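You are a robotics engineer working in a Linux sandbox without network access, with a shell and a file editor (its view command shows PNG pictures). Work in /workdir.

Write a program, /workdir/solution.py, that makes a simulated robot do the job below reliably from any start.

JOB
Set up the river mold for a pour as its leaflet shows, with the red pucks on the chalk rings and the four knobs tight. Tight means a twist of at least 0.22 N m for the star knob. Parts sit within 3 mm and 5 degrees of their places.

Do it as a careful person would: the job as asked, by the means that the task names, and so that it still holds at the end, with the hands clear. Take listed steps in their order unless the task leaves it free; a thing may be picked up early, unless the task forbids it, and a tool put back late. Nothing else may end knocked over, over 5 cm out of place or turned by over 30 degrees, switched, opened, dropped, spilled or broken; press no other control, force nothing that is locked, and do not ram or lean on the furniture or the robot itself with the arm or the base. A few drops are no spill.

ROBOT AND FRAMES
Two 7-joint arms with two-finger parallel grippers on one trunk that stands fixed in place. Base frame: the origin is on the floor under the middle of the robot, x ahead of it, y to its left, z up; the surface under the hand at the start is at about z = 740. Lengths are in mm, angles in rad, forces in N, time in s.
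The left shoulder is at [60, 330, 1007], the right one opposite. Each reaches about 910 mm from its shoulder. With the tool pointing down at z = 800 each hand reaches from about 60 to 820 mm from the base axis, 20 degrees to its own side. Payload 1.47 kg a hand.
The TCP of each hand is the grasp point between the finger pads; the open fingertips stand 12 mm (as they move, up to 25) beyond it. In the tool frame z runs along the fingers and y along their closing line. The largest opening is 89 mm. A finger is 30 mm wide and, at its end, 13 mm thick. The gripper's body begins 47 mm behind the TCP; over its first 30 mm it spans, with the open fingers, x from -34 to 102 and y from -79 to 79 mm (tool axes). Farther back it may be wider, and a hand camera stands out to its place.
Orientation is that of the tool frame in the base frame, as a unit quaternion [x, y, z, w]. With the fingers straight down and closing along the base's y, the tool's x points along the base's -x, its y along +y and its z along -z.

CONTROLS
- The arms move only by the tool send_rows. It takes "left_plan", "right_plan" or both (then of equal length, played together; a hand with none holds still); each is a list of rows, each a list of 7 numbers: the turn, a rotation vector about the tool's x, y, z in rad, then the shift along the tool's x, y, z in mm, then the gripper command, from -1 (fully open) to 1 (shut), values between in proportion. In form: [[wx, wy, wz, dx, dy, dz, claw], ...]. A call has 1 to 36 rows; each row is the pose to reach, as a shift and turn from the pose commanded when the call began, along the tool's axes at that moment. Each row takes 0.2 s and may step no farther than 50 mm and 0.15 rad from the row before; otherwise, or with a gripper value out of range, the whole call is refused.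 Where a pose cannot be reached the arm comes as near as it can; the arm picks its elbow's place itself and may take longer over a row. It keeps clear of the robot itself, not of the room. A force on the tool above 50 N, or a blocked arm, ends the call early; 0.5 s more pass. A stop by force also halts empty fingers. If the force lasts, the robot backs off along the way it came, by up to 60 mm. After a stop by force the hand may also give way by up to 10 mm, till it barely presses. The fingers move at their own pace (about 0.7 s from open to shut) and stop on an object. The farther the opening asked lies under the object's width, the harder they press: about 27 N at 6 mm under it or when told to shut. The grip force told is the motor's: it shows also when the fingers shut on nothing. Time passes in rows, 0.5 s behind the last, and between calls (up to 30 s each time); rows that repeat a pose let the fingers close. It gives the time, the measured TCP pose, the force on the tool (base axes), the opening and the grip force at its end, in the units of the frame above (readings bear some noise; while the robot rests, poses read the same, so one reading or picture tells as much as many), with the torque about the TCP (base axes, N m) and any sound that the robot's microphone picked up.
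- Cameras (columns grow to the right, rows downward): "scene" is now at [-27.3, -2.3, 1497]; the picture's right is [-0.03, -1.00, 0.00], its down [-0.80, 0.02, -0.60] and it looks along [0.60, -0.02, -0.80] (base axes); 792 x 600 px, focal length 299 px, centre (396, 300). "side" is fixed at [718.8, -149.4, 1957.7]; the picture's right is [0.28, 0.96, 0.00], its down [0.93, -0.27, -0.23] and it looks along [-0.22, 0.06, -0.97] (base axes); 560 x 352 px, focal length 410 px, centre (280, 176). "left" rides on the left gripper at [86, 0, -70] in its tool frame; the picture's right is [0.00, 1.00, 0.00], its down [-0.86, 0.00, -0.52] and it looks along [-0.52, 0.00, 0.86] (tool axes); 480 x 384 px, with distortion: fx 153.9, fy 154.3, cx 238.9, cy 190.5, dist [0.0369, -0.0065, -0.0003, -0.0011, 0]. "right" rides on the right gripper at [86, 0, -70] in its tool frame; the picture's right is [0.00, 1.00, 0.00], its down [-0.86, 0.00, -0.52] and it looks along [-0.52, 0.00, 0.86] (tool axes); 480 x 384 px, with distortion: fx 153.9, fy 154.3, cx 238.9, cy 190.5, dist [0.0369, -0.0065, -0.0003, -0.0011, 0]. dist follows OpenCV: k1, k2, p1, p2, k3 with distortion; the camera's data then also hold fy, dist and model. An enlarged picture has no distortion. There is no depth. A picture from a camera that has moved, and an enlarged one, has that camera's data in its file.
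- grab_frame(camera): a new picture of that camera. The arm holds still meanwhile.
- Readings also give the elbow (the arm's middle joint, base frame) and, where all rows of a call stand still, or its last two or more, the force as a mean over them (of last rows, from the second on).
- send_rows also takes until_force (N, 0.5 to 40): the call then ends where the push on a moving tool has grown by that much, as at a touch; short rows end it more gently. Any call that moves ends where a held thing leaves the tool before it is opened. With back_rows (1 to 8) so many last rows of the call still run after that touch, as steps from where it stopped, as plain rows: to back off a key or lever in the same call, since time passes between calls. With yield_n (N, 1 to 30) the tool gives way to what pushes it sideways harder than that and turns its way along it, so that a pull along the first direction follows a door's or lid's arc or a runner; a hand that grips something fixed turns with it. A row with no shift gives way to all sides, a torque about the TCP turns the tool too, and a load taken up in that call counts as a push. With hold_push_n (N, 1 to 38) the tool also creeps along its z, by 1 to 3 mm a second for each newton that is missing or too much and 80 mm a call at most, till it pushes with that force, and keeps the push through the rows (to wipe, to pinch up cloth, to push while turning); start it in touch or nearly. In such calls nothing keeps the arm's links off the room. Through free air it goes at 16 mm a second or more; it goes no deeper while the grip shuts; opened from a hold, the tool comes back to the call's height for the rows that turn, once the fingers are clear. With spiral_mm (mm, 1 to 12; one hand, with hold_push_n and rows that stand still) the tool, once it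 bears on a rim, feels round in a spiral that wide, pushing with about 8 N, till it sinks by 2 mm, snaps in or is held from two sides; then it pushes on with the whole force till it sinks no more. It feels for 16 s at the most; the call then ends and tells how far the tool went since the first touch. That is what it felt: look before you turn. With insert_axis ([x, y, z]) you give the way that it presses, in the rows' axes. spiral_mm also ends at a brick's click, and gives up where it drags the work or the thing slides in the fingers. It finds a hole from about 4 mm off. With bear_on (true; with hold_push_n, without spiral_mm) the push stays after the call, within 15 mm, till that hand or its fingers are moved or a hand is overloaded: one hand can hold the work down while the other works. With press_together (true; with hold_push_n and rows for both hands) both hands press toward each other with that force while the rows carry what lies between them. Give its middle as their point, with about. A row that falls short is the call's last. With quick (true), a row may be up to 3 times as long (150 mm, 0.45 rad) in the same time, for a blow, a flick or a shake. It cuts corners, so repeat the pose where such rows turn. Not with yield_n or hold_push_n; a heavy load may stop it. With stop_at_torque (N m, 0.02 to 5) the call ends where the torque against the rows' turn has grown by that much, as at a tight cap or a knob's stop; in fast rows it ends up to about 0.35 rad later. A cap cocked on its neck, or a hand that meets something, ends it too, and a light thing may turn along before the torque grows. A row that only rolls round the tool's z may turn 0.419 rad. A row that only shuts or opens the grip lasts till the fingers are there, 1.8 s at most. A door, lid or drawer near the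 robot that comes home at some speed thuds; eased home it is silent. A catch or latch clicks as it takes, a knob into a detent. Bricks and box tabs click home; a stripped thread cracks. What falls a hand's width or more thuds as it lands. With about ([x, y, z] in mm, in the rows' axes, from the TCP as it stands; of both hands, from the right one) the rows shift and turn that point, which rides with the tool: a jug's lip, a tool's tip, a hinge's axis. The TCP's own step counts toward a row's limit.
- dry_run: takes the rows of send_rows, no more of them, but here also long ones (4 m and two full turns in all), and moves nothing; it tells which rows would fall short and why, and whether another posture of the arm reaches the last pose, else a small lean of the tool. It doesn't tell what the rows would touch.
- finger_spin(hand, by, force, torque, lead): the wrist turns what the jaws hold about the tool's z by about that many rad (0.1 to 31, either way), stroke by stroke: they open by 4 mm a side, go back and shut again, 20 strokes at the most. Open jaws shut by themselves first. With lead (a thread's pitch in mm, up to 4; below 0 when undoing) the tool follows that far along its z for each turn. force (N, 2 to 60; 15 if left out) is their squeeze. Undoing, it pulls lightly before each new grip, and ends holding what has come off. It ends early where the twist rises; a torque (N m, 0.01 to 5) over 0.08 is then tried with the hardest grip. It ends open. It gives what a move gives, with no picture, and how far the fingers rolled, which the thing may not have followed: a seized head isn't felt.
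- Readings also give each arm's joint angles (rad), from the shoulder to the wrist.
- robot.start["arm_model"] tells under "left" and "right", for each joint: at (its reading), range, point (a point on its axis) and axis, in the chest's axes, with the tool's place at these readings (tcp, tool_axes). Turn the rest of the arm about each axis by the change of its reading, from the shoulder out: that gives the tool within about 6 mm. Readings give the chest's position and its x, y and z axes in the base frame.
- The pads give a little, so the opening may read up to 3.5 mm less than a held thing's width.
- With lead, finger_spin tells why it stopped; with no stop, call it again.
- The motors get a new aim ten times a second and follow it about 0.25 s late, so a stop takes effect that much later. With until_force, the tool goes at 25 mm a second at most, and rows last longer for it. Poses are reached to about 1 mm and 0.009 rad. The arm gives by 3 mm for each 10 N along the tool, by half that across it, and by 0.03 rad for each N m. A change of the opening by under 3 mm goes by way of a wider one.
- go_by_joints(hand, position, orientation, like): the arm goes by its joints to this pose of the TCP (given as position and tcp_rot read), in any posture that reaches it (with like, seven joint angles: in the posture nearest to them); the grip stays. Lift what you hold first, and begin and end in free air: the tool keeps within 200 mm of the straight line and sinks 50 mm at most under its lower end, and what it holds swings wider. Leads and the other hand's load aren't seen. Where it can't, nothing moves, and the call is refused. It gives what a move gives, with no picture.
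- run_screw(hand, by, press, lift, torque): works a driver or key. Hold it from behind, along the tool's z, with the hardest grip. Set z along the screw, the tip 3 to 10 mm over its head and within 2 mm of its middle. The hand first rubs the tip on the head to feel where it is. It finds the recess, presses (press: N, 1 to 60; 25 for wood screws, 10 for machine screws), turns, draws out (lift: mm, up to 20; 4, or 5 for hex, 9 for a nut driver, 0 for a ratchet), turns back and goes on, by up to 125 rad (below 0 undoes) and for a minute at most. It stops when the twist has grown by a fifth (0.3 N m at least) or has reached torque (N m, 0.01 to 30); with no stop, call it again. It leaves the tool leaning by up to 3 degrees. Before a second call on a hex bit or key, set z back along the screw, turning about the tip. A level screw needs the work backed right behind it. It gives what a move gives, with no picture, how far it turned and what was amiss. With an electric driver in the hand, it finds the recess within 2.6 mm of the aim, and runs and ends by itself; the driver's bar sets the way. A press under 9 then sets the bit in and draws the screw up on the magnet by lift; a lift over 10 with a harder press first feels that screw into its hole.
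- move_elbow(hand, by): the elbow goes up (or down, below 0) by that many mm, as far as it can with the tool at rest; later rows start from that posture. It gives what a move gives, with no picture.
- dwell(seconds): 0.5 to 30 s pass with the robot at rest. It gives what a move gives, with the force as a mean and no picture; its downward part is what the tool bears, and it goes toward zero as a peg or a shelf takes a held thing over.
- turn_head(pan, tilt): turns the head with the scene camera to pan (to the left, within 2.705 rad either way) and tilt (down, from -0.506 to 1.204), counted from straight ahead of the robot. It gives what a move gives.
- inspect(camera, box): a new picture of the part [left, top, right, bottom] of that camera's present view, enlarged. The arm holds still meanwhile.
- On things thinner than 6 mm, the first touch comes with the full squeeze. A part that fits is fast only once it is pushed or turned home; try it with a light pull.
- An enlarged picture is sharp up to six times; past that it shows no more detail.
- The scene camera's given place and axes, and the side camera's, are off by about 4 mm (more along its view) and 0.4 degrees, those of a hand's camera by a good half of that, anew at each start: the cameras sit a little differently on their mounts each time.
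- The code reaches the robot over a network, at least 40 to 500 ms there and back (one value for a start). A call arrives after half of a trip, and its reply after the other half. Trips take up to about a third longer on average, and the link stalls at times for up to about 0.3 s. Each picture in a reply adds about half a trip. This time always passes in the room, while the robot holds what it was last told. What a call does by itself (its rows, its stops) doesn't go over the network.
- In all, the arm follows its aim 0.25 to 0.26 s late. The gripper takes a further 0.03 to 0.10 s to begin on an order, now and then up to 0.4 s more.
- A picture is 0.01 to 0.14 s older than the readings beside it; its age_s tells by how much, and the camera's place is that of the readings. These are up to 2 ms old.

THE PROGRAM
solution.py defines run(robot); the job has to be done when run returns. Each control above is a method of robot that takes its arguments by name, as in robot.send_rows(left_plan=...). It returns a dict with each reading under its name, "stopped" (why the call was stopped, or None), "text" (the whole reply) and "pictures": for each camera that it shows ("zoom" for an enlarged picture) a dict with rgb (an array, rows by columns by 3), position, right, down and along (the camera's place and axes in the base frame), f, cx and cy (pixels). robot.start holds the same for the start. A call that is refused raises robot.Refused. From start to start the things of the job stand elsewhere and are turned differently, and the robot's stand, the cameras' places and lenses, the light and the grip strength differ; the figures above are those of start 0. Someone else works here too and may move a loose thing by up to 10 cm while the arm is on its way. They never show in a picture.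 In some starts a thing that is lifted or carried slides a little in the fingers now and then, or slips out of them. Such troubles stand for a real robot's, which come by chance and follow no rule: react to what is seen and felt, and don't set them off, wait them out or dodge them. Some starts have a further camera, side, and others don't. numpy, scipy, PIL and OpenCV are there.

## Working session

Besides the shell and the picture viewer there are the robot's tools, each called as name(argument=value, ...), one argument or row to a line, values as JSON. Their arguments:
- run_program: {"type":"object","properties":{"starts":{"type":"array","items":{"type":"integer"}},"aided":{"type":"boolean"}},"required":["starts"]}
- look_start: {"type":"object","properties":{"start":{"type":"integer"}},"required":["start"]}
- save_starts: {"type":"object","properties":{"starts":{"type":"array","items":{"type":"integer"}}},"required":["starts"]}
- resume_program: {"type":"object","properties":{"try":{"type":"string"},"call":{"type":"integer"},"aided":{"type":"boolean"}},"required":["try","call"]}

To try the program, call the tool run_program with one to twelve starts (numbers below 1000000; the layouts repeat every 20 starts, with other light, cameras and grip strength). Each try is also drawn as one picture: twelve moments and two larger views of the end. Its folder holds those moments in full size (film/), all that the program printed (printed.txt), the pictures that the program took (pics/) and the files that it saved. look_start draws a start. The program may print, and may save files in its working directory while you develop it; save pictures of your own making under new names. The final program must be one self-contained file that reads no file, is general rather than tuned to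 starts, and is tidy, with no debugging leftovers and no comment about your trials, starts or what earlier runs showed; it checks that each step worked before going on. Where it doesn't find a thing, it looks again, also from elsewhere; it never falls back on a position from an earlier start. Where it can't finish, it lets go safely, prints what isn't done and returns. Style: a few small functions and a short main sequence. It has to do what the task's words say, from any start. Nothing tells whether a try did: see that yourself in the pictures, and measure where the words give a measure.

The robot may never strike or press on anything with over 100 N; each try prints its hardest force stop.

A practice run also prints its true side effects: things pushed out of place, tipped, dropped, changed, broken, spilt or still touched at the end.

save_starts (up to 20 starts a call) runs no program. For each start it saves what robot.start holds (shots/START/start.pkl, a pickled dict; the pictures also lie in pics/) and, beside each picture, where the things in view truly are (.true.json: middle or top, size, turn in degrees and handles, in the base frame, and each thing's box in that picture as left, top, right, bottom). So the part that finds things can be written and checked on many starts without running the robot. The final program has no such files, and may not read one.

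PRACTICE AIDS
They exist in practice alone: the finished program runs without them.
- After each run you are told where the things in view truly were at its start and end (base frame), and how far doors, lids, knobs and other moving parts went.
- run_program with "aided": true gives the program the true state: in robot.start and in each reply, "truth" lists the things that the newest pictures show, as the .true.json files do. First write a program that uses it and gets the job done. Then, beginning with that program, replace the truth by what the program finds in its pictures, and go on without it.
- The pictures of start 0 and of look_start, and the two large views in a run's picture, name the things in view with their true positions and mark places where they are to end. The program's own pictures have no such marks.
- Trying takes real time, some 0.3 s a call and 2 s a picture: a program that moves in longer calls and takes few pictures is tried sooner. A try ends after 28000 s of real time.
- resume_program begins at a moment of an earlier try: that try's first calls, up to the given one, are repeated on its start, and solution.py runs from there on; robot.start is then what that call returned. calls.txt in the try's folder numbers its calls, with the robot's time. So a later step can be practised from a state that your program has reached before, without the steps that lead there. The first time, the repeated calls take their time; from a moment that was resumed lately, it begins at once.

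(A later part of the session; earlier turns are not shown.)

```bash
cd /workdir; cat src/e_2handle.py
```

```text
# ---------------------------------------------------------------- handling a part

TWIST, PITCH = 0.32, 1.25


def travel(bench, arm, target, load=()):
    """Takes the hand up and over to above the target, with the other hand out of the way."""
    bench.park(*[other for other in bench.arms if other is not arm])
    above = bench.aloft(target, load)
    if not bench.rise(arm, load):
        raise Trouble(arm.stopped)
    if not len(load) and not bench.way_is_clear(arm, arm.pose, above):
        bench.park(arm)
    if not arm.swing(above):
        raise Trouble(arm.stopped)


def sight(bench, arm, part, play):
    """Makes sure, with the hand camera, that the part is still where it was seen."""
    picture = arm.look(part.corners(8 + 3 * play))
    frame, share = settle(part.shape, part.frame, [picture], bench.solids(part), play)
    DBG.fit('sight', part.shape, frame, share, [picture], bench.solids(part))  #DBG
    DBG.say('sight', part.shape.name, round(share, 2), six(offset(part.frame, frame)), DBG.k)  #DBG
    if share < (0.45 if part.shape.is_long and not part.has_toppled else 0.3):
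        raise Trouble(f"a {part.shape.name} is not where it was")
    part.frame = frame


def grasp(bench, move):
    """Brings the fingers round the part, from above it, and shuts them."""
    arm, part, hold = move.arm, move.part, move.hold
    part.frame = move.pick.frame
    arm.open_to(move.pick.opening + 6)
    sight(bench, arm, part, 3.0)
    arm.move(backed(part.frame @ hold.tool, hold.depth + 8), until_force=5)
    sight(bench, arm, part, 1.5)
    arm.open_to(move.pick.opening)
    arm.move(part.frame @ hold.tool, until_force=4)
    DBG.say('at grasp', six(offset(part.frame @ hold.tool, arm.pose)))  #DBG
    if arm.stopped and offset(arm.pose, part.frame @ hold.tool)[2] > 3:
        raise Trouble(f"the fingers did not get down to a {part.shape.name}")
    arm.open_to(0)
    DBG.say('width', arm.width)  #DBG
    arm.task, move.in_hand = move, inverse(hold.tool)
    if abs(arm.width - hold.width + 1) > 5:
        let_go(move)
        raise Trouble(f"the fingers missed a {part.shape.name}")


def take_hold(bench, move):
    travel(bench, move.arm, backed(move.pick.tool, move.hold.depth + 8))
    grasp(bench, move)


def lift(move):
    if not move.arm.move(raised(move.arm.pose, 25), pace=8):
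        raise Trouble(move.arm.stopped)


def measure(bench, arm, part, anchor, play, variants=()):
    """Fits the part to pictures of the hand camera and the head; the anchor gives the guess of its pose."""
    shape, part.frame = part.shape, anchor()
    pictures = [arm.look(bench.plate.corners(8)), arm.look(part.corners(14))]
    bench.register(arm, pictures)
    pictures = [pictures[1], bench.head_view(part.corners(14))]
    closing, fits = np.abs(arm.pose[:3, 1] @ part.frame[:3, :3]), []
    for play, variant in [(play, flat()), (5, flat()), *[(3, variant) for variant in variants]]:
        if shape.is_long:
            turns = 0.0007, *np.maximum(closing[1:], 0.4) * play / shape.half[0]
        else:
            turns = 0.002, 0.002, 0.04 * play * shape.period + 0.001
        guess, spread = anchor() @ variant, (play, play, play if arm.is_holding else 1.5, *turns)
        frame, share = fit(shape, guess, spread, pictures, bench.solids(part))
        fits.append((frame, share, share - 0.008 * norm(offset(guess, frame)[:3]) - 0.03 * bool(fits)))
    part.frame, share, _ = max(fits, key=lambda entry: entry[2])
    DBG.fit('watch', part.shape, part.frame, share, pictures, bench.solids(part))  #DBG
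    DBG.note = f'{fits[0][1]:.2f} {share:.2f} moved {six(offset(anchor(), part.frame))} {DBG.k}'  #DBG
    return share


def watch(bench, move, play=1.0):
    """Measures how the part sits in the fingers; gives the height of its highest point over its landing."""
    arm, part = move.arm, move.part
    if not arm.is_holding:
        raise Trouble(f"a {part.shape.name} has slipped from the fingers")
    tool = move.hold.tool
    pivots = [tool @ pose(turn=(0, angle, 0)) @ inverse(tool) for angle in (-0.24, -0.12, 0.12, 0.24)]
    measure(bench, arm, part, lambda: arm.pose @ move.in_hand, play, pivots if play > 1 and part.shape.is_long else ())
    DBG.say('watch', DBG.note, 'off', six(offset(move.place.frame, part.frame)))  #DBG
    move.in_hand = inverse(arm.pose) @ part.frame
    return (part.corners()[:, 2] - part.shape.corners(move.place.frame)[:, 2]).max()


def steer(move, height, pace=25.0):
    """Brings the held part to that height over its landing, or as far as it goes without a push."""
    move.arm.move(raised(move.place.frame, height) @ inverse(move.in_hand), pace, until_force=4)


def jiggle(move):
    """Bears lightly on the held part and moves it about its place, so that it finds its way in."""
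    arm, frame, size = move.arm, move.part.frame, move.part.shape.half[0]
    level = raised(move.place.frame, frame[2, 3] - move.place.frame[2, 3])
    turns = np.arange(1, 31) / 30
    sway = 1.5 * np.sin(turns * PI) ** 0.5
    poses = [level @ flat(r * math.cos(a), r * math.sin(a), 0, min(r / size, 0.015) * math.sin(0.6 * a))
             for r, a in zip(sway, turns * 8 * PI)]
    arm.rows([offset(arm.pose, way @ inverse(move.in_hand)) for way in poses], hold_push_n=3.5,
             insert_axis=(-arm.pose[2, :3]).tolist())


def insert(bench, move):
    """Lowers the held part from above its seat into it; tells whether it went in."""
    for attempt in range(3):
        if attempt:
            jiggle(move)
            watch(bench, move)
        steer(move, -2, pace=3 if move.seat.entry < 20 else 25)
        if watch(bench, move) < (min(2.6, move.seat.entry / 2) or 6):
            return True
    return False


def aim(bench, move):
    """Nothing guides a puck: it is stood on the slab, where its height is known, till it is on its ring."""
    arm, part, ring = move.arm, move.part, move.place.frame
    for attempt in range(6):
        steer(move, -4, pace=2)
        watch(bench, move)
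        ray = part.frame[:3, 3] - (arm.pose @ HAND_CAMERA)[:3, 3]
        part.frame = pose(ray * (ring[2, 3] - part.frame[2, 3]) / ray[2]) @ part.frame
        move.in_hand = inverse(arm.pose) @ part.frame
        DBG.say('aim', (part.frame - ring)[:3, 3])  #DBG
        if apart(part.frame, ring) < 1 + attempt / 5:
            return
        steer(move, 3)


def set_down(bench, move):
    """Carries the held part to its landing."""
    travel(bench, move.arm, move.place.tool, move.load)
    watch(bench, move, 2)
    for _ in range(3):
        steer(move, move.seat.entry + 6)
        watch(bench, move)
        if insert(bench, move):
            return
    raise Trouble(f"a {move.part.shape.name} does not go into its place")


def let_go(move):
    arm = move.arm
    arm.open_to(move.place.opening)
    arm.task = None
    arm.move(backed(arm.pose, move.hold.depth + 12), pace=8)
    arm.move(raised(arm.pose, 25))


def hand_over(bench, offer):
    """Gives the held part to the other hand, which takes it from the top; gives that hand's move."""
    giver, part = offer.arm, offer.part
    travel(bench, giver, offer.place.tool, offer.load)
    watch(bench, offer, 2)
    move = first_move(bench, [takeovers(bench, offer)])
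    if move is None:
        raise Trouble(f"the other hand cannot take over a {part.shape.name}")
    move.arm.swing(backed(move.pick.tool, 160))
    move.arm.move(backed(move.pick.tool, 80))
    grasp(bench, move)
    let_go(offer)
    giver.move(backed(giver.pose, 80))
    return move


def drag(bench, move):
    """Draws a part along with the fingertips on its top."""
    arm, part, hold = move.arm, move.part, move.hold
    part.frame = move.pick.frame
    travel(bench, arm, move.pick.tool)
    arm.open_to(hold.width)
    arm.move(raised(part.frame @ hold.tool, 25), until_force=4)
    sight(bench, arm, part, 2.0)
    arm.move(raised(part.frame @ hold.tool, -3), until_force=3)
    step = offset(arm.pose, move.place.frame @ inverse(part.frame) @ arm.pose) * (1, 1, 0, 0, 0, 1)
    arm.rows([np.zeros(6)] * 3 + [step * (i + 1) / 12 for i in range(12)], hold_push_n=6)
    part.frame = move.place.frame
    arm.move(raised(arm.pose, 45), pace=10)
    sight(bench, arm, part, 5.0)


def tighten(bench, move):
    """Screws the held knob down till it resists with the twist asked for."""
    arm = move.arm
    for attempt in range(6):
        arm.read(arm.robot.finger_spin(hand=arm.side, by=31, force=15, torque=TWIST, lead=PITCH))
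        arm.opening = arm.width
        DBG.say('spin', arm.pose[:3, 3], arm.stopped)  #DBG
        if arm.stopped:
            break
    if "twist" not in (arm.stopped or ""):
        raise Trouble("a knob does not get tight")


def check(bench, move):
    """Measures where the part has come to rest, and notes whether that is in its place."""
    part, level = move.part, move.seat.frame[2, 3]
    if part.has_toppled and not move.hold.depth:
        return
    guess = raised(part.frame, level - move.seat.landing[2, 3])
    turns = [flat(yaw=-0.42), flat(yaw=0.42)] if part.shape is KNOB else ()
    share = measure(bench, move.arm, part, lambda: guess, 1.5, turns)
    DBG.say('check', DBG.note, 'off', six(offset(move.place.frame, part.frame)), 'at', part.frame[:3, 3])  #DBG
    if share < 0.4 or part.has_toppled:
        raise Trouble(f"a {part.shape.name} does not stand upright where it was let go")
    if abs(part.frame[2, 3] - level) < 5 and tilt_of(part.frame) < 0.06:
        part.frame = flat(*part.frame[:2, 3], level, yaw_of(part.frame))
    part.is_seated = any(seat.has(part) for seat in empty_seats(bench, part.shape))
    if move.seat.entry and part.shape is not SLAB and not part.is_seated:
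        bench.setbacks[part.shape] += 1
```

```bash
cd /workdir; ls runs | tail -20; cat dev/log.sh dev/sum.sh; for d in runs/*027*; do echo $d; grep -h -A9 'MOVE puck' $d/log.txt | grep -E 'MOVE puck|aim|check' | cut -c1-190; done
```

```text
024_start9
025_start40
025_start41
025_start42
025_start43
025_start44
025_start45
025_start46
025_start47
025_start48
025_start49
025_start50
025_start51
026_start41
027_start52
027_start53
027_start54
027_start55
x_cases
x_near
#!/bin/bash
d=$(ls -d /workdir/runs/$1 2>/dev/null || ls -d /workdir/runs/$1* | head -1); f=$d/log.txt; [ -f $f ] || f=$d/printed.txt
grep -v -e SAVED -e search $f | sed 's/stopped in row//; s/; the commanded pose is now the measured one//; s/  */ /g; s/the left tool went since the first touch/went/; s/the right tool went since the first touch/went/; s/it sank and bears again, or is held from two sides/sank/' | cut -c1-200
#!/bin/bash
for d in /workdir/runs/$1*; do echo "== $(basename $d)"; grep -E "DROP|TROUBLE|hunted|GIVE|TRUTH|REFUSED|MOVE.*\] (0\.[1-9]|[1-9])[0-9.]* ->" $d/log.txt | grep -v "on purpose" | sed 's/  */ /g; s/^\[[0-9]*s //' | cut -c1-150; done
runs/027_start52
[468s #297] MOVE puck left [497.57 288.85 762.  ] 0.0 -> [609.98  -4.61 803.  ] 4.5
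[514s #335] MOVE puck left [689.32 129.32 762.  ] 0.0 -> [ 520.89 -154.65  803.  ] 4.5
[562s #378] MOVE puck left [ 522.24 -154.32  803.  ] 0.0 -> [520.78  -4.65 803.  ] 5.1
[598s #411] MOVE puck left [756.14 367.55 762.  ] 0.0 -> [ 520.89 -154.65  803.  ] 5.2
[655s #460] MOVE puck left [521.34  -3.18 803.  ] 0.0 -> [520.78  -4.65 803.  ] 5.4
[672s #473] aim [-0.5  0.5  0. ]
[678s #479] check 0.72 0.72 moved [ 0.9  1.1 -0.  -0.  -0.   0. ] 165 off [ 0.4  1.6 -0.  -3.4  0.8 -4.3] at [521.17  -3.01 802.99]
[678s #479] MOVE puck right [521.17  -3.01 803.  ] 0.0 -> [520.78  -4.65 803.  ] 5.7
[701s #495] aim [0.1 1.7 0. ]
[705s #500] aim [ 2.41 -0.1   0.  ]
[720s #516] MOVE puck left [759.31  79.08 762.  ] 0.0 -> [495.44 145.18 762.  ] 4.6
[772s #549] check 0.74 0.82 moved [-0.2 -0.1 -0.   0.  -0.1 -0. ] 187 off [ 0.6 -0.9  0.4 -5.6 -0.2  1.6] at [495.82 144.18 762.37]
[772s #549] MOVE puck right [495.82 144.18 762.  ] 0.0 -> [ 610.38 -154.61  803.  ] 5.0
[864s #594] MOVE puck left [530.94 172.61 753.1 ] 1.57 -> [495.44 145.18 768.  ] 3.2
[927s #625] check 0.59 0.59 moved [-0.2  0.7  1.5 -0.   0.1  0. ] 203 off [-0.3  0.5 -5.7  1.8 -5.8  3.4] at [495.59 145.74 762.26]
[927s #625] MOVE puck right [495.59 145.74 762.  ] 0.0 -> [ 610.38 -154.61  803.  ] 4.6
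runs/027_start53
[696s #480] MOVE puck right [359.43 254.55 762.  ] 0.0 -> [508.56 -53.36 803.  ] 4.5
[734s #514] MOVE puck left [651.23 260.01 762.  ] 0.0 -> [ 420.82 -204.44  803.  ] 4.5
[768s #536] MOVE puck left [424.37 302.78 762.  ] 0.0 -> [420.18 -54.44 803.  ] 4.5
[800s #569] MOVE puck left [364.79 372.17 762.  ] 0.0 -> [ 420.82 -204.44  803.  ] 4.5
[842s #618] MOVE puck left [650.74 360.29 762.  ] 0.0 -> [ 509.44 -203.36  803.  ] 5.1
[872s #647] aim [-0.81 -0.1   0.  ]
runs/027_start54
[440s #313] MOVE puck left [448.73 177.51 762.  ] 0.0 -> [ 469.84 -204.52  803.  ] 4.4
[485s #357] MOVE puck left [650.46 253.67 762.  ] 0.0 -> [558.13 -53.93 803.  ] 4.5
[521s #396] MOVE puck right [511.98 184.08 762.  ] 0.0 -> [ 558.51 -203.93  803.  ] 4.6
[562s #437] MOVE puck right [ 471.32 -204.24  803.  ] 0.0 -> [ 469.84 -204.52  803.  ] 4.8
[576s #450] aim [ 0.08 -0.04  0.  ]
[580s #456] check 0.60 0.64 moved [-0.4  0.8 -0.3  0.1 -0.  -0. ] 149 off [-0.3  0.8 -0.3 -4.5 -2.9 -3.5] at [ 469.5  -203.76  802.65]
[580s #456] MOVE puck right [380.26  10.91 762.  ] 0.0 -> [469.32 -54.52 803.  ] 5.2
[616s #489] MOVE puck right [ 557.1  -203.75  803.  ] 0.0 -> [ 558.51 -203.93  803.  ] 4.9
[628s #502] aim [0.97 0.85 0.  ]
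[630s #507] aim [ 0.28 -0.16  0.  ]
[634s #513] MOVE puck right [ 556.54 -203.83  803.  ] 0.0 -> [ 558.51 -203.93  803.  ] 4.8
[646s #526] aim [-1.01  0.87  0.  ]
runs/027_start55
[429s #304] MOVE puck left [484.78 311.69 762.  ] 0.0 -> [ 519.12 -104.35  803.  ] 4.5
[470s #337] MOVE puck right [621.6   10.14 762.  ] 0.0 -> [ 518.87 -254.35  803.  ] 4.8
[517s #378] MOVE puck left [437.08 287.66 762.  ] 0.0 -> [ 608.67 -104.79  803.  ] 5.1
[559s #412] MOVE puck right [ 609.23 -106.07  803.  ] 0.0 -> [ 608.2  -254.78  803.  ] 6.4
[605s #453] MOVE puck right [ 517.29 -254.12  803.  ] 0.0 -> [ 518.87 -254.35  803.  ] 7.4
[619s #466] aim [-0.12  0.54  0.  ]
[624s #472] check 0.73 0.73 moved [-0.5  0.7 -0.3  0.1 -0.   0. ] 159 off [-0.6  1.3 -0.3 -4.3 -2.6  0.4] at [ 518.23 -253.08  802.72]
[624s #472] MOVE puck left [861.36  32.51 762.  ] 0.0 -> [634.31  45.07 762.  ] 9.4
[670s #505] check 0.73 0.73 moved [ 0.2  0.2 -2.3  0.1  0.2 -0. ] 169 off [ 0.3  1.5  0.2  2.1 -5.5  6.8] at [635.54  46.   762.19]
[670s #505] MOVE puck right [635.54  46.   762.  ] 0.0 -> [ 608.67 -104.79  803.  ] 4.5
```

```bash
cd /workdir; cat src/c_arm.py; sed -n 1,330p src/b_vision.py
```

```text
# ---------------------------------------------------------------- the robot

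class Trouble(Exception):
    """A step did not work."""


HAND_CAMERA = pose((85.6, 0, -70), (0, -0.5440, 0)) @ flat(yaw=PI / 2)
UPPER_ARM, FOREARM, WRIST_SIDE, WRIST_DROP = 297.7, 351.2, 76.0, 247.0
OPEN = 89.0


def tip_beyond(opening):
    """How far the fingertips stand beyond the TCP."""
    return np.interp(opening, (0, 18, 36, 53, 71, 89), (24.8, 25.2, 24.5, 23.2, 19.8, 12.5))


def hand_boxes(opening):
    """The gripper as pairs of corners in the tool frame; the camera comes last."""
    inner, tip = opening / 2, tip_beyond(opening)
    finger = [(15, 0, 13, 40, 0), (16, -2, 17, 52, 38), (16, 0, 32, 72, 50)]
    boxes = [((-x, side * (inner + y0), tip - z0), (x, side * (inner + y1), tip - z1))
             for x, y0, y1, z0, z1 in finger for side in (-1, 1)]
    return boxes + [((-7, -87, -95), (7, 87, -46)), ((-30, -50, -150), (30, 50, -49)),
                    ((-42, -42, -290), (42, 42, -100)), ((-68, -30, -160), (-30, 30, -78)),
                    ((50, -20, -130), (104, 20, -54))]


@functools.lru_cache(maxsize=64)
def hand_points(opening):
    """Points on the gripper's underside and on its edges."""
    points = []
    for index, (low, high) in enumerate(hand_boxes(opening)):
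        pitch = 4 if index < 2 else 8
        x, y = np.meshgrid(*[np.linspace(a, b, int(abs(b - a) / pitch) + 2) for a, b in zip(low[:2], high[:2])])
        points.append(np.c_[x.ravel(), y.ravel(), np.full(x.size, high[2])])
        points += [[(a, b, z) for a in (low[0], high[0]) for b in np.linspace(low[1], high[1], 3)]
                   for z in np.arange(low[2], high[2], 20)]
    return np.vstack(points)


def pointing_down(position, yaw):
    """The tool pose with the fingers straight down and the hand camera toward the yaw."""
    return flat(*position, yaw) @ pose(turn=(PI, 0, 0))


def backed(tool, by):
    """The tool drawn back by that much: unless it is level, as steeply upward as the fingers let it."""
    way = UP - tool[2, 1] * tool[:3, 1] if tool[2, 2] < -0.3 else -tool[:3, 2]
    return pose(by * way / norm(way)) @ tool


class Camera:
    def __init__(self, robot, name):
        self.robot, self.name = robot, name
        self.lens = robot.start["pictures"][name]
        self.mount, self.white = np.eye(4), np.full(3, 210.0)

    def shoot(self, frame, points):
        """An enlarged picture that holds the points, with the camera at about that frame."""
        size = np.array(self.lens["rgb"].shape[1::-1])
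        local = carry_points(inverse(frame), points)
        rays = np.clip(local[:, :2] / np.maximum(local[:, 2:], 1), -1.7, 1.7)
        rays *= 1 + self.lens.get("dist", [0])[0] * np.minimum(norm(rays), 1.2)[:, None] ** 2
        pixels = np.clip(rays * self.lens["f"] + (self.lens["cx"], self.lens["cy"]), 0, size)
        low, high = pixels.min(axis=0), pixels.max(axis=0)
        half = np.maximum((high - low) / 2, size / 12)
        middle = np.clip((low + high) / 2, half, size - half)
        reply = self.robot.inspect(camera=self.name, box=[int(v) for v in (*(middle - half), *(middle + half))])
        DBG.pic(self.name, reply)  #DBG
        return Picture(reply["pictures"]["zoom"], self.mount, self.white)


class Arm:
    def __init__(self, robot, side):
        self.robot, self.side = robot, side
        self.sign = 1 if side == "left" else -1
        self.shoulder = np.array([60.0, 330.0 * self.sign, 1007.0])
        self.camera = Camera(robot, side)
        self.opening, self.parked, self.task = OPEN, False, None
        self.read(robot.start)

    def read(self, reply):
        DBG.reply(self, reply)  #DBG
        self.pose = pose(reply[self.side + "_position"], Rotation.from_quat(reply[self.side + "_tcp_rot"]).as_rotvec())
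        self.width = reply[self.side + "_width"]
        self.force = np.array(reply.get(self.side + "_mean force", reply[self.side + "_wrist_force"]))
        self.elbow = np.array(reply[self.side + "_elbow"])
        self.stopped, self.text = reply["stopped"], reply["text"]

    @property
    def is_holding(self):
        return self.opening == 0 and self.width > 5

    def rows(self, steps, **options):
        claw = float(np.clip(1 - 2 * self.opening / OPEN, -1, 1))
        plan = [[*map(float, step[3:]), *map(float, step[:3]), claw] for step in steps]
        self.read(self.robot.send_rows(**{self.side + "_plan": plan}, **options))

    def move(self, target, pace=25.0, **options):
        """Goes straight to the target; tells whether it got there without a stop."""
        step = offset(self.pose, target)
        count = min(int(max(norm(step[:3]) / pace, norm(step[3:]) / 0.1)) + 1, 36)
        self.rows([step * (i + 1) / count for i in range(count)], **options)
        return not self.stopped

    def open_to(self, opening):
        self.opening = opening
        self.rows([np.zeros(6)])

    def posture(self, target, slack=10.0):
        """The joint angles, with the elbow on top, that reach the target; None if it is out of reach."""
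        axis = target[:3, 2]
        toward = target[:3, 3] - WRIST_DROP * axis - self.shoulder
        azimuth = math.atan2(toward[1], toward[0])
        radial = np.array([math.cos(azimuth), math.sin(azimuth), 0])
        ahead = radial - (radial @ axis) * axis
        wrist = toward - WRIST_SIDE * ahead / norm(ahead)
        span = norm(wrist)
        roll = math.atan2(target[:3, 1] @ ahead, target[:3, 0] @ ahead)
        if not 200 < span < UPPER_ARM + FOREARM - slack or abs(roll) > PI - 0.2:
            return None
        lift = math.acos((UPPER_ARM ** 2 + span ** 2 - FOREARM ** 2) / (2 * UPPER_ARM * span))
        bend = math.acos((span ** 2 - UPPER_ARM ** 2 - FOREARM ** 2) / (2 * UPPER_ARM * FOREARM))
        shoulder, elbow = math.atan2(wrist @ radial, wrist[2]) - lift - 0.177, bend + 0.4
        return np.array([-self.sign * azimuth, shoulder, 0, elbow, 0,
                         PI - shoulder - elbow - math.asin(axis @ radial), self.sign * roll])

    def drawn_in(self, target):
        """The target, moved toward the shoulder and turned as far as it takes to reach it."""
        inward = (self.shoulder - target[:3, 3]) * (1, 1, 0)
        for distance, turn in itertools.product(range(0, 400, 3), (0, 0.1, -0.1, 0.25)):
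            nearer = pose(inward / norm(inward) * distance) @ target @ flat(yaw=turn)
            if self.posture(nearer, 8) is not None:
                return nearer
        import traceback; DBG.say('OUT OF REACH', self.side, repr(target.tolist()), repr(self.pose.tolist()), traceback.format_stack())  #DBG
        raise Trouble("a place is out of reach")

    def between(self, start, end, share):
        """A pose on the arc round the shoulder from start to end; it arches upward if the tool's lean changes."""
        ends = []
        for frame in (start, end):
            x, y, z = frame[:3, 3] - self.shoulder
            local = flat(yaw=-math.atan2(y, x)) @ frame
            tilt = Rotation.align_vectors([local[:3, 2]], [-UP])[0].as_rotvec()
            ends.append(np.array([math.atan2(y, x), math.hypot(x, y), z, yaw_of(pose(turn=-tilt) @ local), *tilt]))
        azimuth, radius, z, yaw, *tilt = ends[0] + share * (ends[1] - ends[0])
        z += min(100, 130 * abs(tilt_of(start) - tilt_of(end))) * math.sin(PI * share)
        return flat(*self.shoulder, azimuth) @ pose((radius, 0, z), tilt) @ pointing_down((0, 0, 0), yaw)

    def swing(self, target):
        """Goes to the target by the joints, in legs, from and to free air."""
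        start, self.parked = self.pose, False
        legs = int(norm(target[:3, 3] - start[:3, 3]) / 450 + abs(tilt_of(start) - tilt_of(target)) / 0.4) + 1
        for leg in range(legs):
            goal = self.drawn_in(self.between(start, target, (leg + 1) / legs))
            try:
                self.read(self.robot.go_by_joints(hand=self.side, position=goal[:3, 3].tolist(),
                                                  orientation=Rotation.from_matrix(goal[:3, :3]).as_quat().tolist(),
                                                  like=self.posture(goal, 0).tolist()))
            except self.robot.Refused:
                DBG.say('REFUSED swing', self.pose[:3, 3], self.pose[:3, 2], goal[:3, 3], goal[:3, 2], self.posture(goal, 0))  #DBG
                if self.move(self.drawn_in(self.between(start, target, (leg + 0.5) / legs))):
                    self.move(goal)
            if self.stopped:
                return False
        return True

    def look(self, points):
        picture = self.camera.shoot(self.pose @ HAND_CAMERA, points)
        self.pose = picture.given @ inverse(HAND_CAMERA)
        picture.arm_solids = self.solids()
        return picture

    def solids(self):
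        """What the arm hides from a camera."""
        wrist = carry_points(self.pose, (0, 0, -WRIST_DROP))
        forearm = pose(self.elbow, Rotation.align_vectors([wrist - self.elbow], [UP])[0].as_rotvec())
        return [box(self.pose, *corners) for corners in hand_boxes(self.width)] + [
            box(forearm, (-55, -55, -50), (55, 55, norm(wrist - self.elbow) + 30))]


# ---------------------------------------------------------------- seeing

class Picture:
    """An enlarged (undistorted) picture; frame is its camera's pose, with x right, y down and z along."""

    def __init__(self, data, mount=np.eye(4), white=(210, 210, 210)):
        self.given, self.arm_solids = np.eye(4), []
        self.given[:3, :3] = Rotation.from_matrix(np.c_[data["right"], data["down"], data["along"]]).as_matrix()
        self.given[:3, 3] = data["position"]
        self.frame = self.given @ mount
        self.f, self.centre = data["f"], np.array([data["cx"], data["cy"]], float)
        self.size = np.array(data["rgb"].shape[1::-1])
        self.image = cv2.GaussianBlur(data["rgb"].astype(np.float32), (0, 0), 0.8) / np.float32(white)

    def project(self, points):
        local = carry_points(inverse(self.frame), points)
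        return self.centre + self.f * local[..., :2] / np.maximum(local[..., 2:], 1e-3)

    def holds(self, pixels, margin=3):
        return ((pixels > margin) & (pixels < self.size - margin)).all(axis=-1)

    def colours(self, pixels):
        pixels = np.clip(pixels - 0.5, -9, 9999).astype(np.float32)
        return cv2.remap(self.image, pixels[..., 0], pixels[..., 1], cv2.INTER_LINEAR, borderMode=cv2.BORDER_REPLICATE)

    def sees(self, points, solids):
        """Which points lie in the picture with none of the solids before them."""
        seen = self.holds(self.project(points))
        for frame, half in (*solids, *self.arm_solids):
            into = inverse(frame)
            start = carry_points(into, points)
            ray = carry_points(into, self.frame[:3, 3]) - start + 1e-9
            first, second = (-half - start) / ray, (half - start) / ray
            enters = np.maximum(np.minimum(first, second).max(axis=1), 1.5 / norm(ray))
            leaves = np.maximum(first, second).min(axis=1)
            seen &= (enters > leaves) | (leaves > 1)
        return seen


def edge_profiles(shape, frame, pictures, solids, reach):
    """For each visible edge point: how a step of the frame moves it across its edge (in pixels), the
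    contrast found across that edge, and the size of a pixel there."""
    slopes, profiles, pixel_sizes = [np.zeros((0, 6))], [np.zeros((0, 2 * reach + 1))], [np.zeros(0)]
    for picture in pictures:
        eye = carry_points(inverse(frame), picture.frame[:3, 3])
        keep = shape.shown_from(eye) & picture.sees(carry_points(frame, shape.points), solids)
        if not keep.any():
            continue
        points = shape.points[keep]
        pixels = picture.project(carry_points(frame, points))
        along = picture.project(carry_points(frame, points + 0.1 * shape.ways[keep])) - pixels
        along /= norm(along)[:, None] + 1e-9
        across = along[:, ::-1] * (1, -1)
        moved = [picture.project(carry_points(nudged(frame, step), points)) for step in np.eye(6) * 1e-4]
        slopes.append(((np.array(moved) - pixels) * across).sum(axis=2).T / 1e-4)
        line = pixels[:, None] + across[:, None] * np.arange(-reach - 1, reach + 2)[:, None]
        colours = sum(picture.colours(line + k * along[:, None]) for k in (-1.5, 0, 1.5)) / 3
        profiles.append(norm(colours[:, 2:] - colours[:, :-2]) / np.sqrt(norm(colours[:, 1:-1]) + 0.1))
        pixel_sizes.append(norm(points - eye) / picture.f)
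    return np.vstack(slopes), np.vstack(profiles), np.concatenate(pixel_sizes)


def edge_peaks(profiles):
    """The strength (0 to 1) of the edges in contrast profiles, and where exactly they lie."""
    left, middle, right = profiles[:, :-2], profiles[:, 1:-1], profiles[:, 2:]
    is_peak = (middle >= left) & (middle > right) & (middle > 0.015)
    shift = 0.5 * (left - right) / np.minimum(left - 2 * middle + right, -1e-9)
    return is_peak * middle / (middle + 0.08), np.arange(middle.shape[1]) - middle.shape[1] // 2 + shift * is_peak


def best_step(slopes, strength, spread):
    """The step within the spread that puts the most edge points on edges, searched coarse to fine."""
    best, width = np.zeros(6), 2.0 * spread
    gain = np.sqrt((slopes ** 2).mean(axis=0))
    rows, middle = np.arange(len(slopes)), strength.shape[1] // 2
    for _ in range(3):
        axes = np.argsort(-width * gain)[:3]
        counts = np.zeros(6, int)
        counts[axes] = np.minimum(np.ceil(width * gain)[axes], 7)
        pitch = width / np.maximum(counts, 1)
        steps = best + np.array(list(itertools.product(*[range(-n, n + 1) for n in counts]))) * pitch
        soft = strength.copy()
        tolerance = max(1, round(0.7 * (pitch * gain).max()))
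        for _ in range(tolerance):
            beside = np.maximum(np.roll(soft, 1, axis=1), np.roll(soft, -1, axis=1))
            soft = np.maximum(soft, beside * 0.6 ** (1 / tolerance))
        columns = np.clip(np.rint(steps @ slopes.T).astype(int) + middle, 0, 2 * middle)
        score = soft[rows, columns].mean(axis=1) - 0.004 * ((steps / spread) ** 2).sum(axis=1)
        best, width = steps[score.argmax()], np.where(counts > 0, 1.5 * pitch, width)
        if (width * gain).max() < 2:
            break
    return best


def fit(shape, guess, spread, pictures, solids=()):
    """The pose near the guess at which the shape's edges match the pictures, and the share that does.
    The spread tells, for each of the frame's shifts and turns, how far off the guess may be."""
    spread, frame = np.array(spread, float), guess
    slopes = edge_profiles(shape, frame, pictures, solids, 1)[0]
    if len(slopes) < 10:
        return guess, 0.0
    reach = int(min(2.5 * np.percentile(norm(slopes * spread), 90) + 4, 150))
    slopes, profiles, _ = edge_profiles(shape, frame, pictures, solids, reach)
    frame = nudged(frame, best_step(slopes, edge_peaks(profiles)[0], spread))
    for window in (2.5, 1.5, 1.0, 0.8):
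        slopes, profiles, pixel_sizes = edge_profiles(shape, frame, pictures, solids, 8)
        if len(slopes) < 10:
            return guess, 0.0
        strength, places = edge_peaks(profiles)
        scale = window * np.maximum(1, 0.3 / pixel_sizes)[:, None]
        weights = strength / (1 + (places / scale) ** 2) ** 2
        rows, chosen = np.arange(len(slopes)), weights.argmax(axis=1)
        weights, misses = weights[rows, chosen], places[rows, chosen]
        trusted = slopes.T * weights * np.minimum(1, pixel_sizes / 0.5) ** 2
        pull = trusted @ misses + offset(frame, guess) / spread ** 2
        frame = nudged(frame, np.linalg.solve(trusted @ slopes + np.diag(spread ** -2), pull))
    telling = slopes[:, :2] ** 2 * pixel_sizes[:, None] ** 2 + 0.01
    return frame, (np.minimum(weights / 0.3, 1) @ telling / telling.sum(axis=0)).prod() ** 0.5


def colour_match(colour, colours, shading=0.35):
    """From 0 to 1: how like the colour the colours are."""
    ratio = np.log((colours + 0.08) / (colour + 0.08))
    shade = ratio.mean(axis=-1)
    return np.exp(-(shade / shading) ** 2 - (norm(ratio - shade[..., None]) / 0.3) ** 2)


def top_colours(shape, frame, pictures, solids=()):
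    rim, ways = along_outline(shape.outline, 8)
    points = carry_points(frame, np.c_[rim + 4.5 * ways[:, ::-1] * (-1, 1), np.zeros(len(rim))])
    return np.vstack([p.colours(p.project(points)[None])[0][p.sees(points, solids)] for p in pictures])


def plan_view(pictures, area, z, pitch):
    """The pictures laid out on the plane at height z, with x down the rows and y along the columns."""
    x, y = np.meshgrid(np.arange(*area[0], pitch), np.arange(*area[1], pitch), indexing="ij")
    points = np.stack([x, y, np.full_like(x, z)], axis=-1)
    view, best = np.zeros(points.shape, np.float32), np.full(x.shape, -np.inf)
    for picture in pictures:
        pixels = picture.project(points)
        depth = np.minimum(pixels, picture.size - pixels).min(axis=-1)
        view[depth > best] = picture.colours(pixels)[depth > best]
        best = np.maximum(best, depth)
    return view


def candidates(shape, pictures, area, z):
    """Level poses with the top at height z at which the shape's outline and colour show best."""
    pitch = 2.0 if shape.half.max() > 30 else 1.0
    size = int(norm(shape.half) / pitch) + 2
    area = np.array(area, float) + np.array([-size, size]) * pitch
    view = plan_view(pictures, area, z, pitch)
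    relief = cv2.GaussianBlur(view @ shape.stands_out, (0, 0), 0.7)
    slope = np.stack(np.gradient(relief), axis=-1)
    slope = cv2.GaussianBlur(slope / (norm(slope)[..., None] + 0.04), (0, 0), 0.7)
    features = np.dstack([slope, colour_match(shape.colours[0], view)]).astype(np.float32)
    rim, ways = along_outline(shape.outline, pitch)
    inward = ways[:, ::-1] * (-1, 1)
    period = PI if shape is LONG_WALL else shape.period
    scores, yaws = 0.0, 0.0
    for yaw in np.arange(0, period or 1e-3, 2.5 * pitch / norm(shape.half)):
        turn = flat(yaw=yaw)[:2, :2]
        template = np.zeros((2 * size + 1, 2 * size + 1, 3), np.float32)
        for depth, values in ((0, np.c_[inward @ turn.T, np.zeros(len(rim))]), (4.5, (0, 0, 0.4))):
            cells = np.rint((rim + depth * inward) @ turn.T / pitch).astype(int) + size
            np.add.at(template, tuple(cells.T), np.divide(values, len(rim)))
        score = cv2.matchTemplate(features, template, cv2.TM_CCORR)
        scores, yaws = np.maximum(scores, score), np.where(score > scores, yaw, yaws)
    tops = np.argwhere((scores == cv2.dilate(scores, np.ones((11, 11)))) & (scores > 0.4))
    tops = sorted(map(tuple, tops), key=lambda cell: -scores[cell])
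    return [flat(*(area[:, 0] + (np.array(cell) + size) * pitch), z, yaws[cell]) for cell in tops]


def spot_contrast(shape, frame, pictures, solids):
    """How much the shape's notches, holes or rings stand out from its top."""
    points = carry_points(frame, np.c_[shape.spots, np.zeros(len(shape.spots))])
    spots = np.vstack([p.colours(p.project(points)[None])[0][p.sees(points, solids)] for p in pictures])
    top = top_colours(shape, frame, pictures, solids)
    return norm(spots - np.median(top, axis=0)).mean() if len(spots) and len(top) else 0.0


def telltales(shape, frame, pictures, solids):
    """From 0 to 0.3: how clearly the marks show that tell a part's top from its bottom."""
    if shape is KNOB:
        hub = carry_points(frame, np.c_[circle(5), np.full(24, -16)])
        return 0.3 * np.mean([colour_match(shape.colours[1], p.colours(p.project(hub)[None]), 0.8) for p in pictures])
    return 0 if shape in TWO_FACED else min(spot_contrast(shape, frame, pictures, [*solids, shape.solid(frame)]), 0.3)


def likeness(shape, frame, share, pictures, solids):
    """From 0 to 1: how sure it is that the shape lies there, by its edges and its colour."""
    colours = top_colours(shape, frame, pictures, solids)
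    return share * np.minimum(colour_match(shape.colours[0], colours) / 0.4, 1).mean() if len(colours) else 0.0


def settle(shape, guess, pictures, solids, play=2.5):
    """The pose of a part that has slid by about the play from the guess, and the share of its edges that fit."""
    upward = np.abs(guess[2, :3])
    turn = 0.8 * play / norm(shape.half) if shape.period or upward[2] < 0.9 else 0
    spread = np.r_[np.maximum(play * np.sqrt(np.abs(1 - upward ** 2)), 0.4), np.maximum(turn * upward, 0.003)]
    frame, share = fit(shape, guess, spread, pictures, solids)
    settled = flat(yaw=yaw_of(frame @ inverse(guess))) @ guess
    settled[:2, 3] = frame[:2, 3]
    return settled, share


# ---------------------------------------------------------------- finding a part in any pose

def clue_maps(shape, picture, things, pixel_size):
    """What a picture shows that no known thing explains: its edges, as vectors with twice their angle, and
    where the shape's colours stand out."""
    image = cv2.medianBlur(picture.image, 5)
    slope = cv2.Sobel(image, -1, 1, 0) + 1j * cv2.Sobel(image, -1, 0, 1)
    slope = np.sqrt((slope ** 2).sum(axis=2) / 16 / (norm(image) + 0.1))
    ridge = cv2.Canny(np.int16(2000 * slope.real), np.int16(2000 * slope.imag), 30, 50, L2gradient=True)
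    tint = np.minimum(np.max([colour_match(shade * colour, image, 0.4) for colour in shape.colours
                              for shade in (1.8, 1, 0.5)], axis=0) / 0.5, 1)
    red, green, blue = np.moveaxis(np.log(image + 0.08), -1, 0)
    is_table = np.minimum(green - np.maximum(red, blue), 0.3 - np.abs(red - blue))
    tint *= np.interp(is_table, (0.04, 0.1), (1, 0)).astype(np.float32)
    tint = (tint - cv2.GaussianBlur(tint, (0, 0), 30 / pixel_size)).clip(-0.3, 0.5) * 2 - 0.5 * (1 - tint)
    for thing in things:
        edges = thing.shape.edges[thing.shape.shown_from(carry_points(inverse(thing.frame), picture.frame[:3, 3]))]
        ends = [picture.project(carry_points(thing.frame, edges[:, :3] + s * edges[:, 3:6])) for s in (-3, 3)]
        ends = np.stack(ends, axis=1).clip(-9999, 9999).astype(np.int32)
        cv2.polylines(ridge, ends, False, 0, 4)
        if colour_match(thing.shape.colours[0], shape.colours[0]) > 0.3:
            cv2.fillConvexPoly(tint, cv2.convexHull(ends.reshape(-1, 2)), 0)
    edges = (ridge > 0) * slope ** 2 / (np.abs(slope) + 1e-6) / (np.abs(slope) + 0.05)
    return np.dstack([edges.real, edges.imag, tint]).astype(np.float32)


def pose_scores(shape, middles, turns, picture, clues, samples):
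    """How well the shape matches a picture's clues, for many poses of its middle at once."""
    axes = (turns.as_matrix().transpose(0, 2, 1) @ picture.frame[:3, :3]).astype(np.float32)
    origins = carry_points(inverse(picture.frame), middles).astype(np.float32)[:, None]
    eyes = -(axes * origins).sum(axis=2)

    def clues_at(points):
        local = np.float32(points - shape.middle[:3, 3]) @ axes + origins
        rays = local[..., :2] / np.maximum(local[..., 2:], 1)
        return rays, cv2.remap(clues, np.float32(picture.f * rays + picture.centre - 0.5), None, cv2.INTER_LINEAR)

    chosen, skin = samples
    rays, found = clues_at(shape.points[chosen])
    ways = np.float32(shape.ways[chosen]) @ axes
    x, y = np.moveaxis(ways[..., :2] - rays * ways[..., 2:], -1, 0)
    agreement = (found[..., 0] * (y * y - x * x) - found[..., 1] * 2 * x * y) / (x * x + y * y + 1e-6)
    shown = shape.shown_from(eyes + shape.middle[:3, 3], chosen)
    facing = np.maximum(eyes / norm(eyes)[:, None] @ skin[:, 3:].T, 0)
    outline = (agreement.clip(-0.1, 0.8) * shown).sum(axis=1) / (shown.sum(axis=1) + 1)
    return outline + (clues_at(skin[:, :3])[1][..., 2] * facing).mean(axis=1) / np.sqrt(facing.mean(axis=1) + 0.01)


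def resting_turns(shape, count, chance):
    """Random turns, most of them with a face or a side down."""
    rolls = np.where(chance.random(count) < 0.7, chance.integers(4, size=count), 4 * chance.random(count)) * PI / 2
    pitches = chance.normal(size=count) * chance.choice([0.02, 15 / shape.half[0] if shape.is_long else 0.1], count)
    return Rotation.from_euler("xyz", np.c_[rolls, pitches, chance.uniform(0, 2 * PI, count)])


def random_rests(shape, site, radius, count, chance):
    """Middles and turns in which the shape may have come to rest near the site."""
    turns = resting_turns(shape, count, chance)
    lowest = np.abs(turns.as_matrix()[:, 2]) @ np.r_[shape.half, shape.height / 2]
    heights = TABLE + lowest + chance.choice([0, 0, 0, 19, 19, 40, 57, 75], count) * chance.uniform(0.6, 1.2, count)
    return np.c_[site + chance.uniform(-radius, radius, (count, 2)), heights], turns


def best_apart(shape, scores, middles, turns, by_turn):
    """The indices of the poses, best first, that are the best of their neighbourhood."""
    order = np.argsort(-scores)[:20000]
    axes = turns[order].as_matrix() * by_turn
    cells = np.rint(np.c_[middles[order] / max(15, shape.half[0] / 3), axes[:, :, 2], axes[:, :, 1] * shape.is_long])
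    return order[np.sort(np.unique(cells, axis=0, return_index=True)[1])]


def varied(shape, middles, turns, size, chance, count=12000):
    """Many poses near the given ones, and these too. Some copies of a small part get a new turn altogether."""
    parents, is_copy = np.arange(count) % len(middles), np.arange(count) >= len(middles)
    steps = chance.normal(size=(count, 6)) * (size * chance.random(count) * is_copy)[:, None]
    middles = middles[parents] + turns[parents].apply(steps[:, :3] * (1 + 3 * shape.is_long, 1, 1))
    turns = turns[parents] * Rotation.from_rotvec(1.5 * steps[:, 3:] / shape.levers)
    anew = is_copy & (chance.random(count) < 0.4 * (not shape.is_long))
    quaternions = np.where(anew[:, None], resting_turns(shape, count, chance).as_quat(), turns.as_quat())
    return middles, Rotation.from_quat(quaternions)


def hunt(shape, pictures, things, can_rest, site, radius):
    """Scores and poses, near the site, in which the shape matches the pictures however it lies. Many random
    poses are scored on blurred clues; the best are varied while the blur shrinks."""
    chance = np.random.default_rng(0)
    pixel_sizes = [norm(picture.frame[:3, 3] - (*site, TABLE)) / picture.f for picture in pictures]
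    clues = [clue_maps(shape, picture, things, size) for picture, size in zip(pictures, pixel_sizes)]
    middles, turns = random_rests(shape, site, radius, 150000, chance)
    for blur in np.array([6, 5, 4, 3, 3, 2, 2, 1.5, 1, 1]) ** (1 if shape.is_long else 0.8):
        count = 64 if blur > 3 else 128
        samples = chance.permutation(len(shape.points))[:count], chance.permutation(shape.skin)[:count]
        scores = np.where(can_rest(shape, middles), 0.0, -3.0)
        for picture, clue, sigma in zip(pictures, clues, np.maximum(blur / np.array(pixel_sizes), 0.8)):
            blurred = cv2.GaussianBlur(clue, (0, 0), sigma) * np.float32([2.5 * sigma, 2.5 * sigma, 1])
            for batch in np.array_split(np.arange(len(middles)), len(middles) // 5000):
                scores[batch] += pose_scores(shape, middles[batch], turns[batch], picture, blurred, samples)
        best = best_apart(shape, scores, middles, turns, shape.is_long or radius < 100 or blur < 2)[:int(50 * blur)]
        found = [(scores[i] / len(pictures), pose(middles[i], turns[i].as_rotvec()) @ inverse(shape.middle))
                 for i in best[:8]]
        middles, turns = varied(shape, middles[best], turns[best], blur, chance)
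    return found


def at_rest(shape, frame):
    """The pose, top up if both faces are alike, made level if it nearly is, and put on the table if it is near."""
    middle = (shape.flipped(frame) if shape in TWO_FACED and frame[2, 2] < 0 else frame) @ shape.middle
    upward = max(np.vstack([np.eye(3), -np.eye(3)]), key=lambda axis: axis @ middle[2, :3])
    turn = np.cross(upward, middle[2, :3])
    frame = middle @ pose(turn=turn * (norm(turn * shape.levers) < 3)) @ inverse(shape.middle)
    gap = carry_points(frame, shape.points)[:, 2].min() - TABLE
    return raised(frame, -gap * (gap < 4))
```

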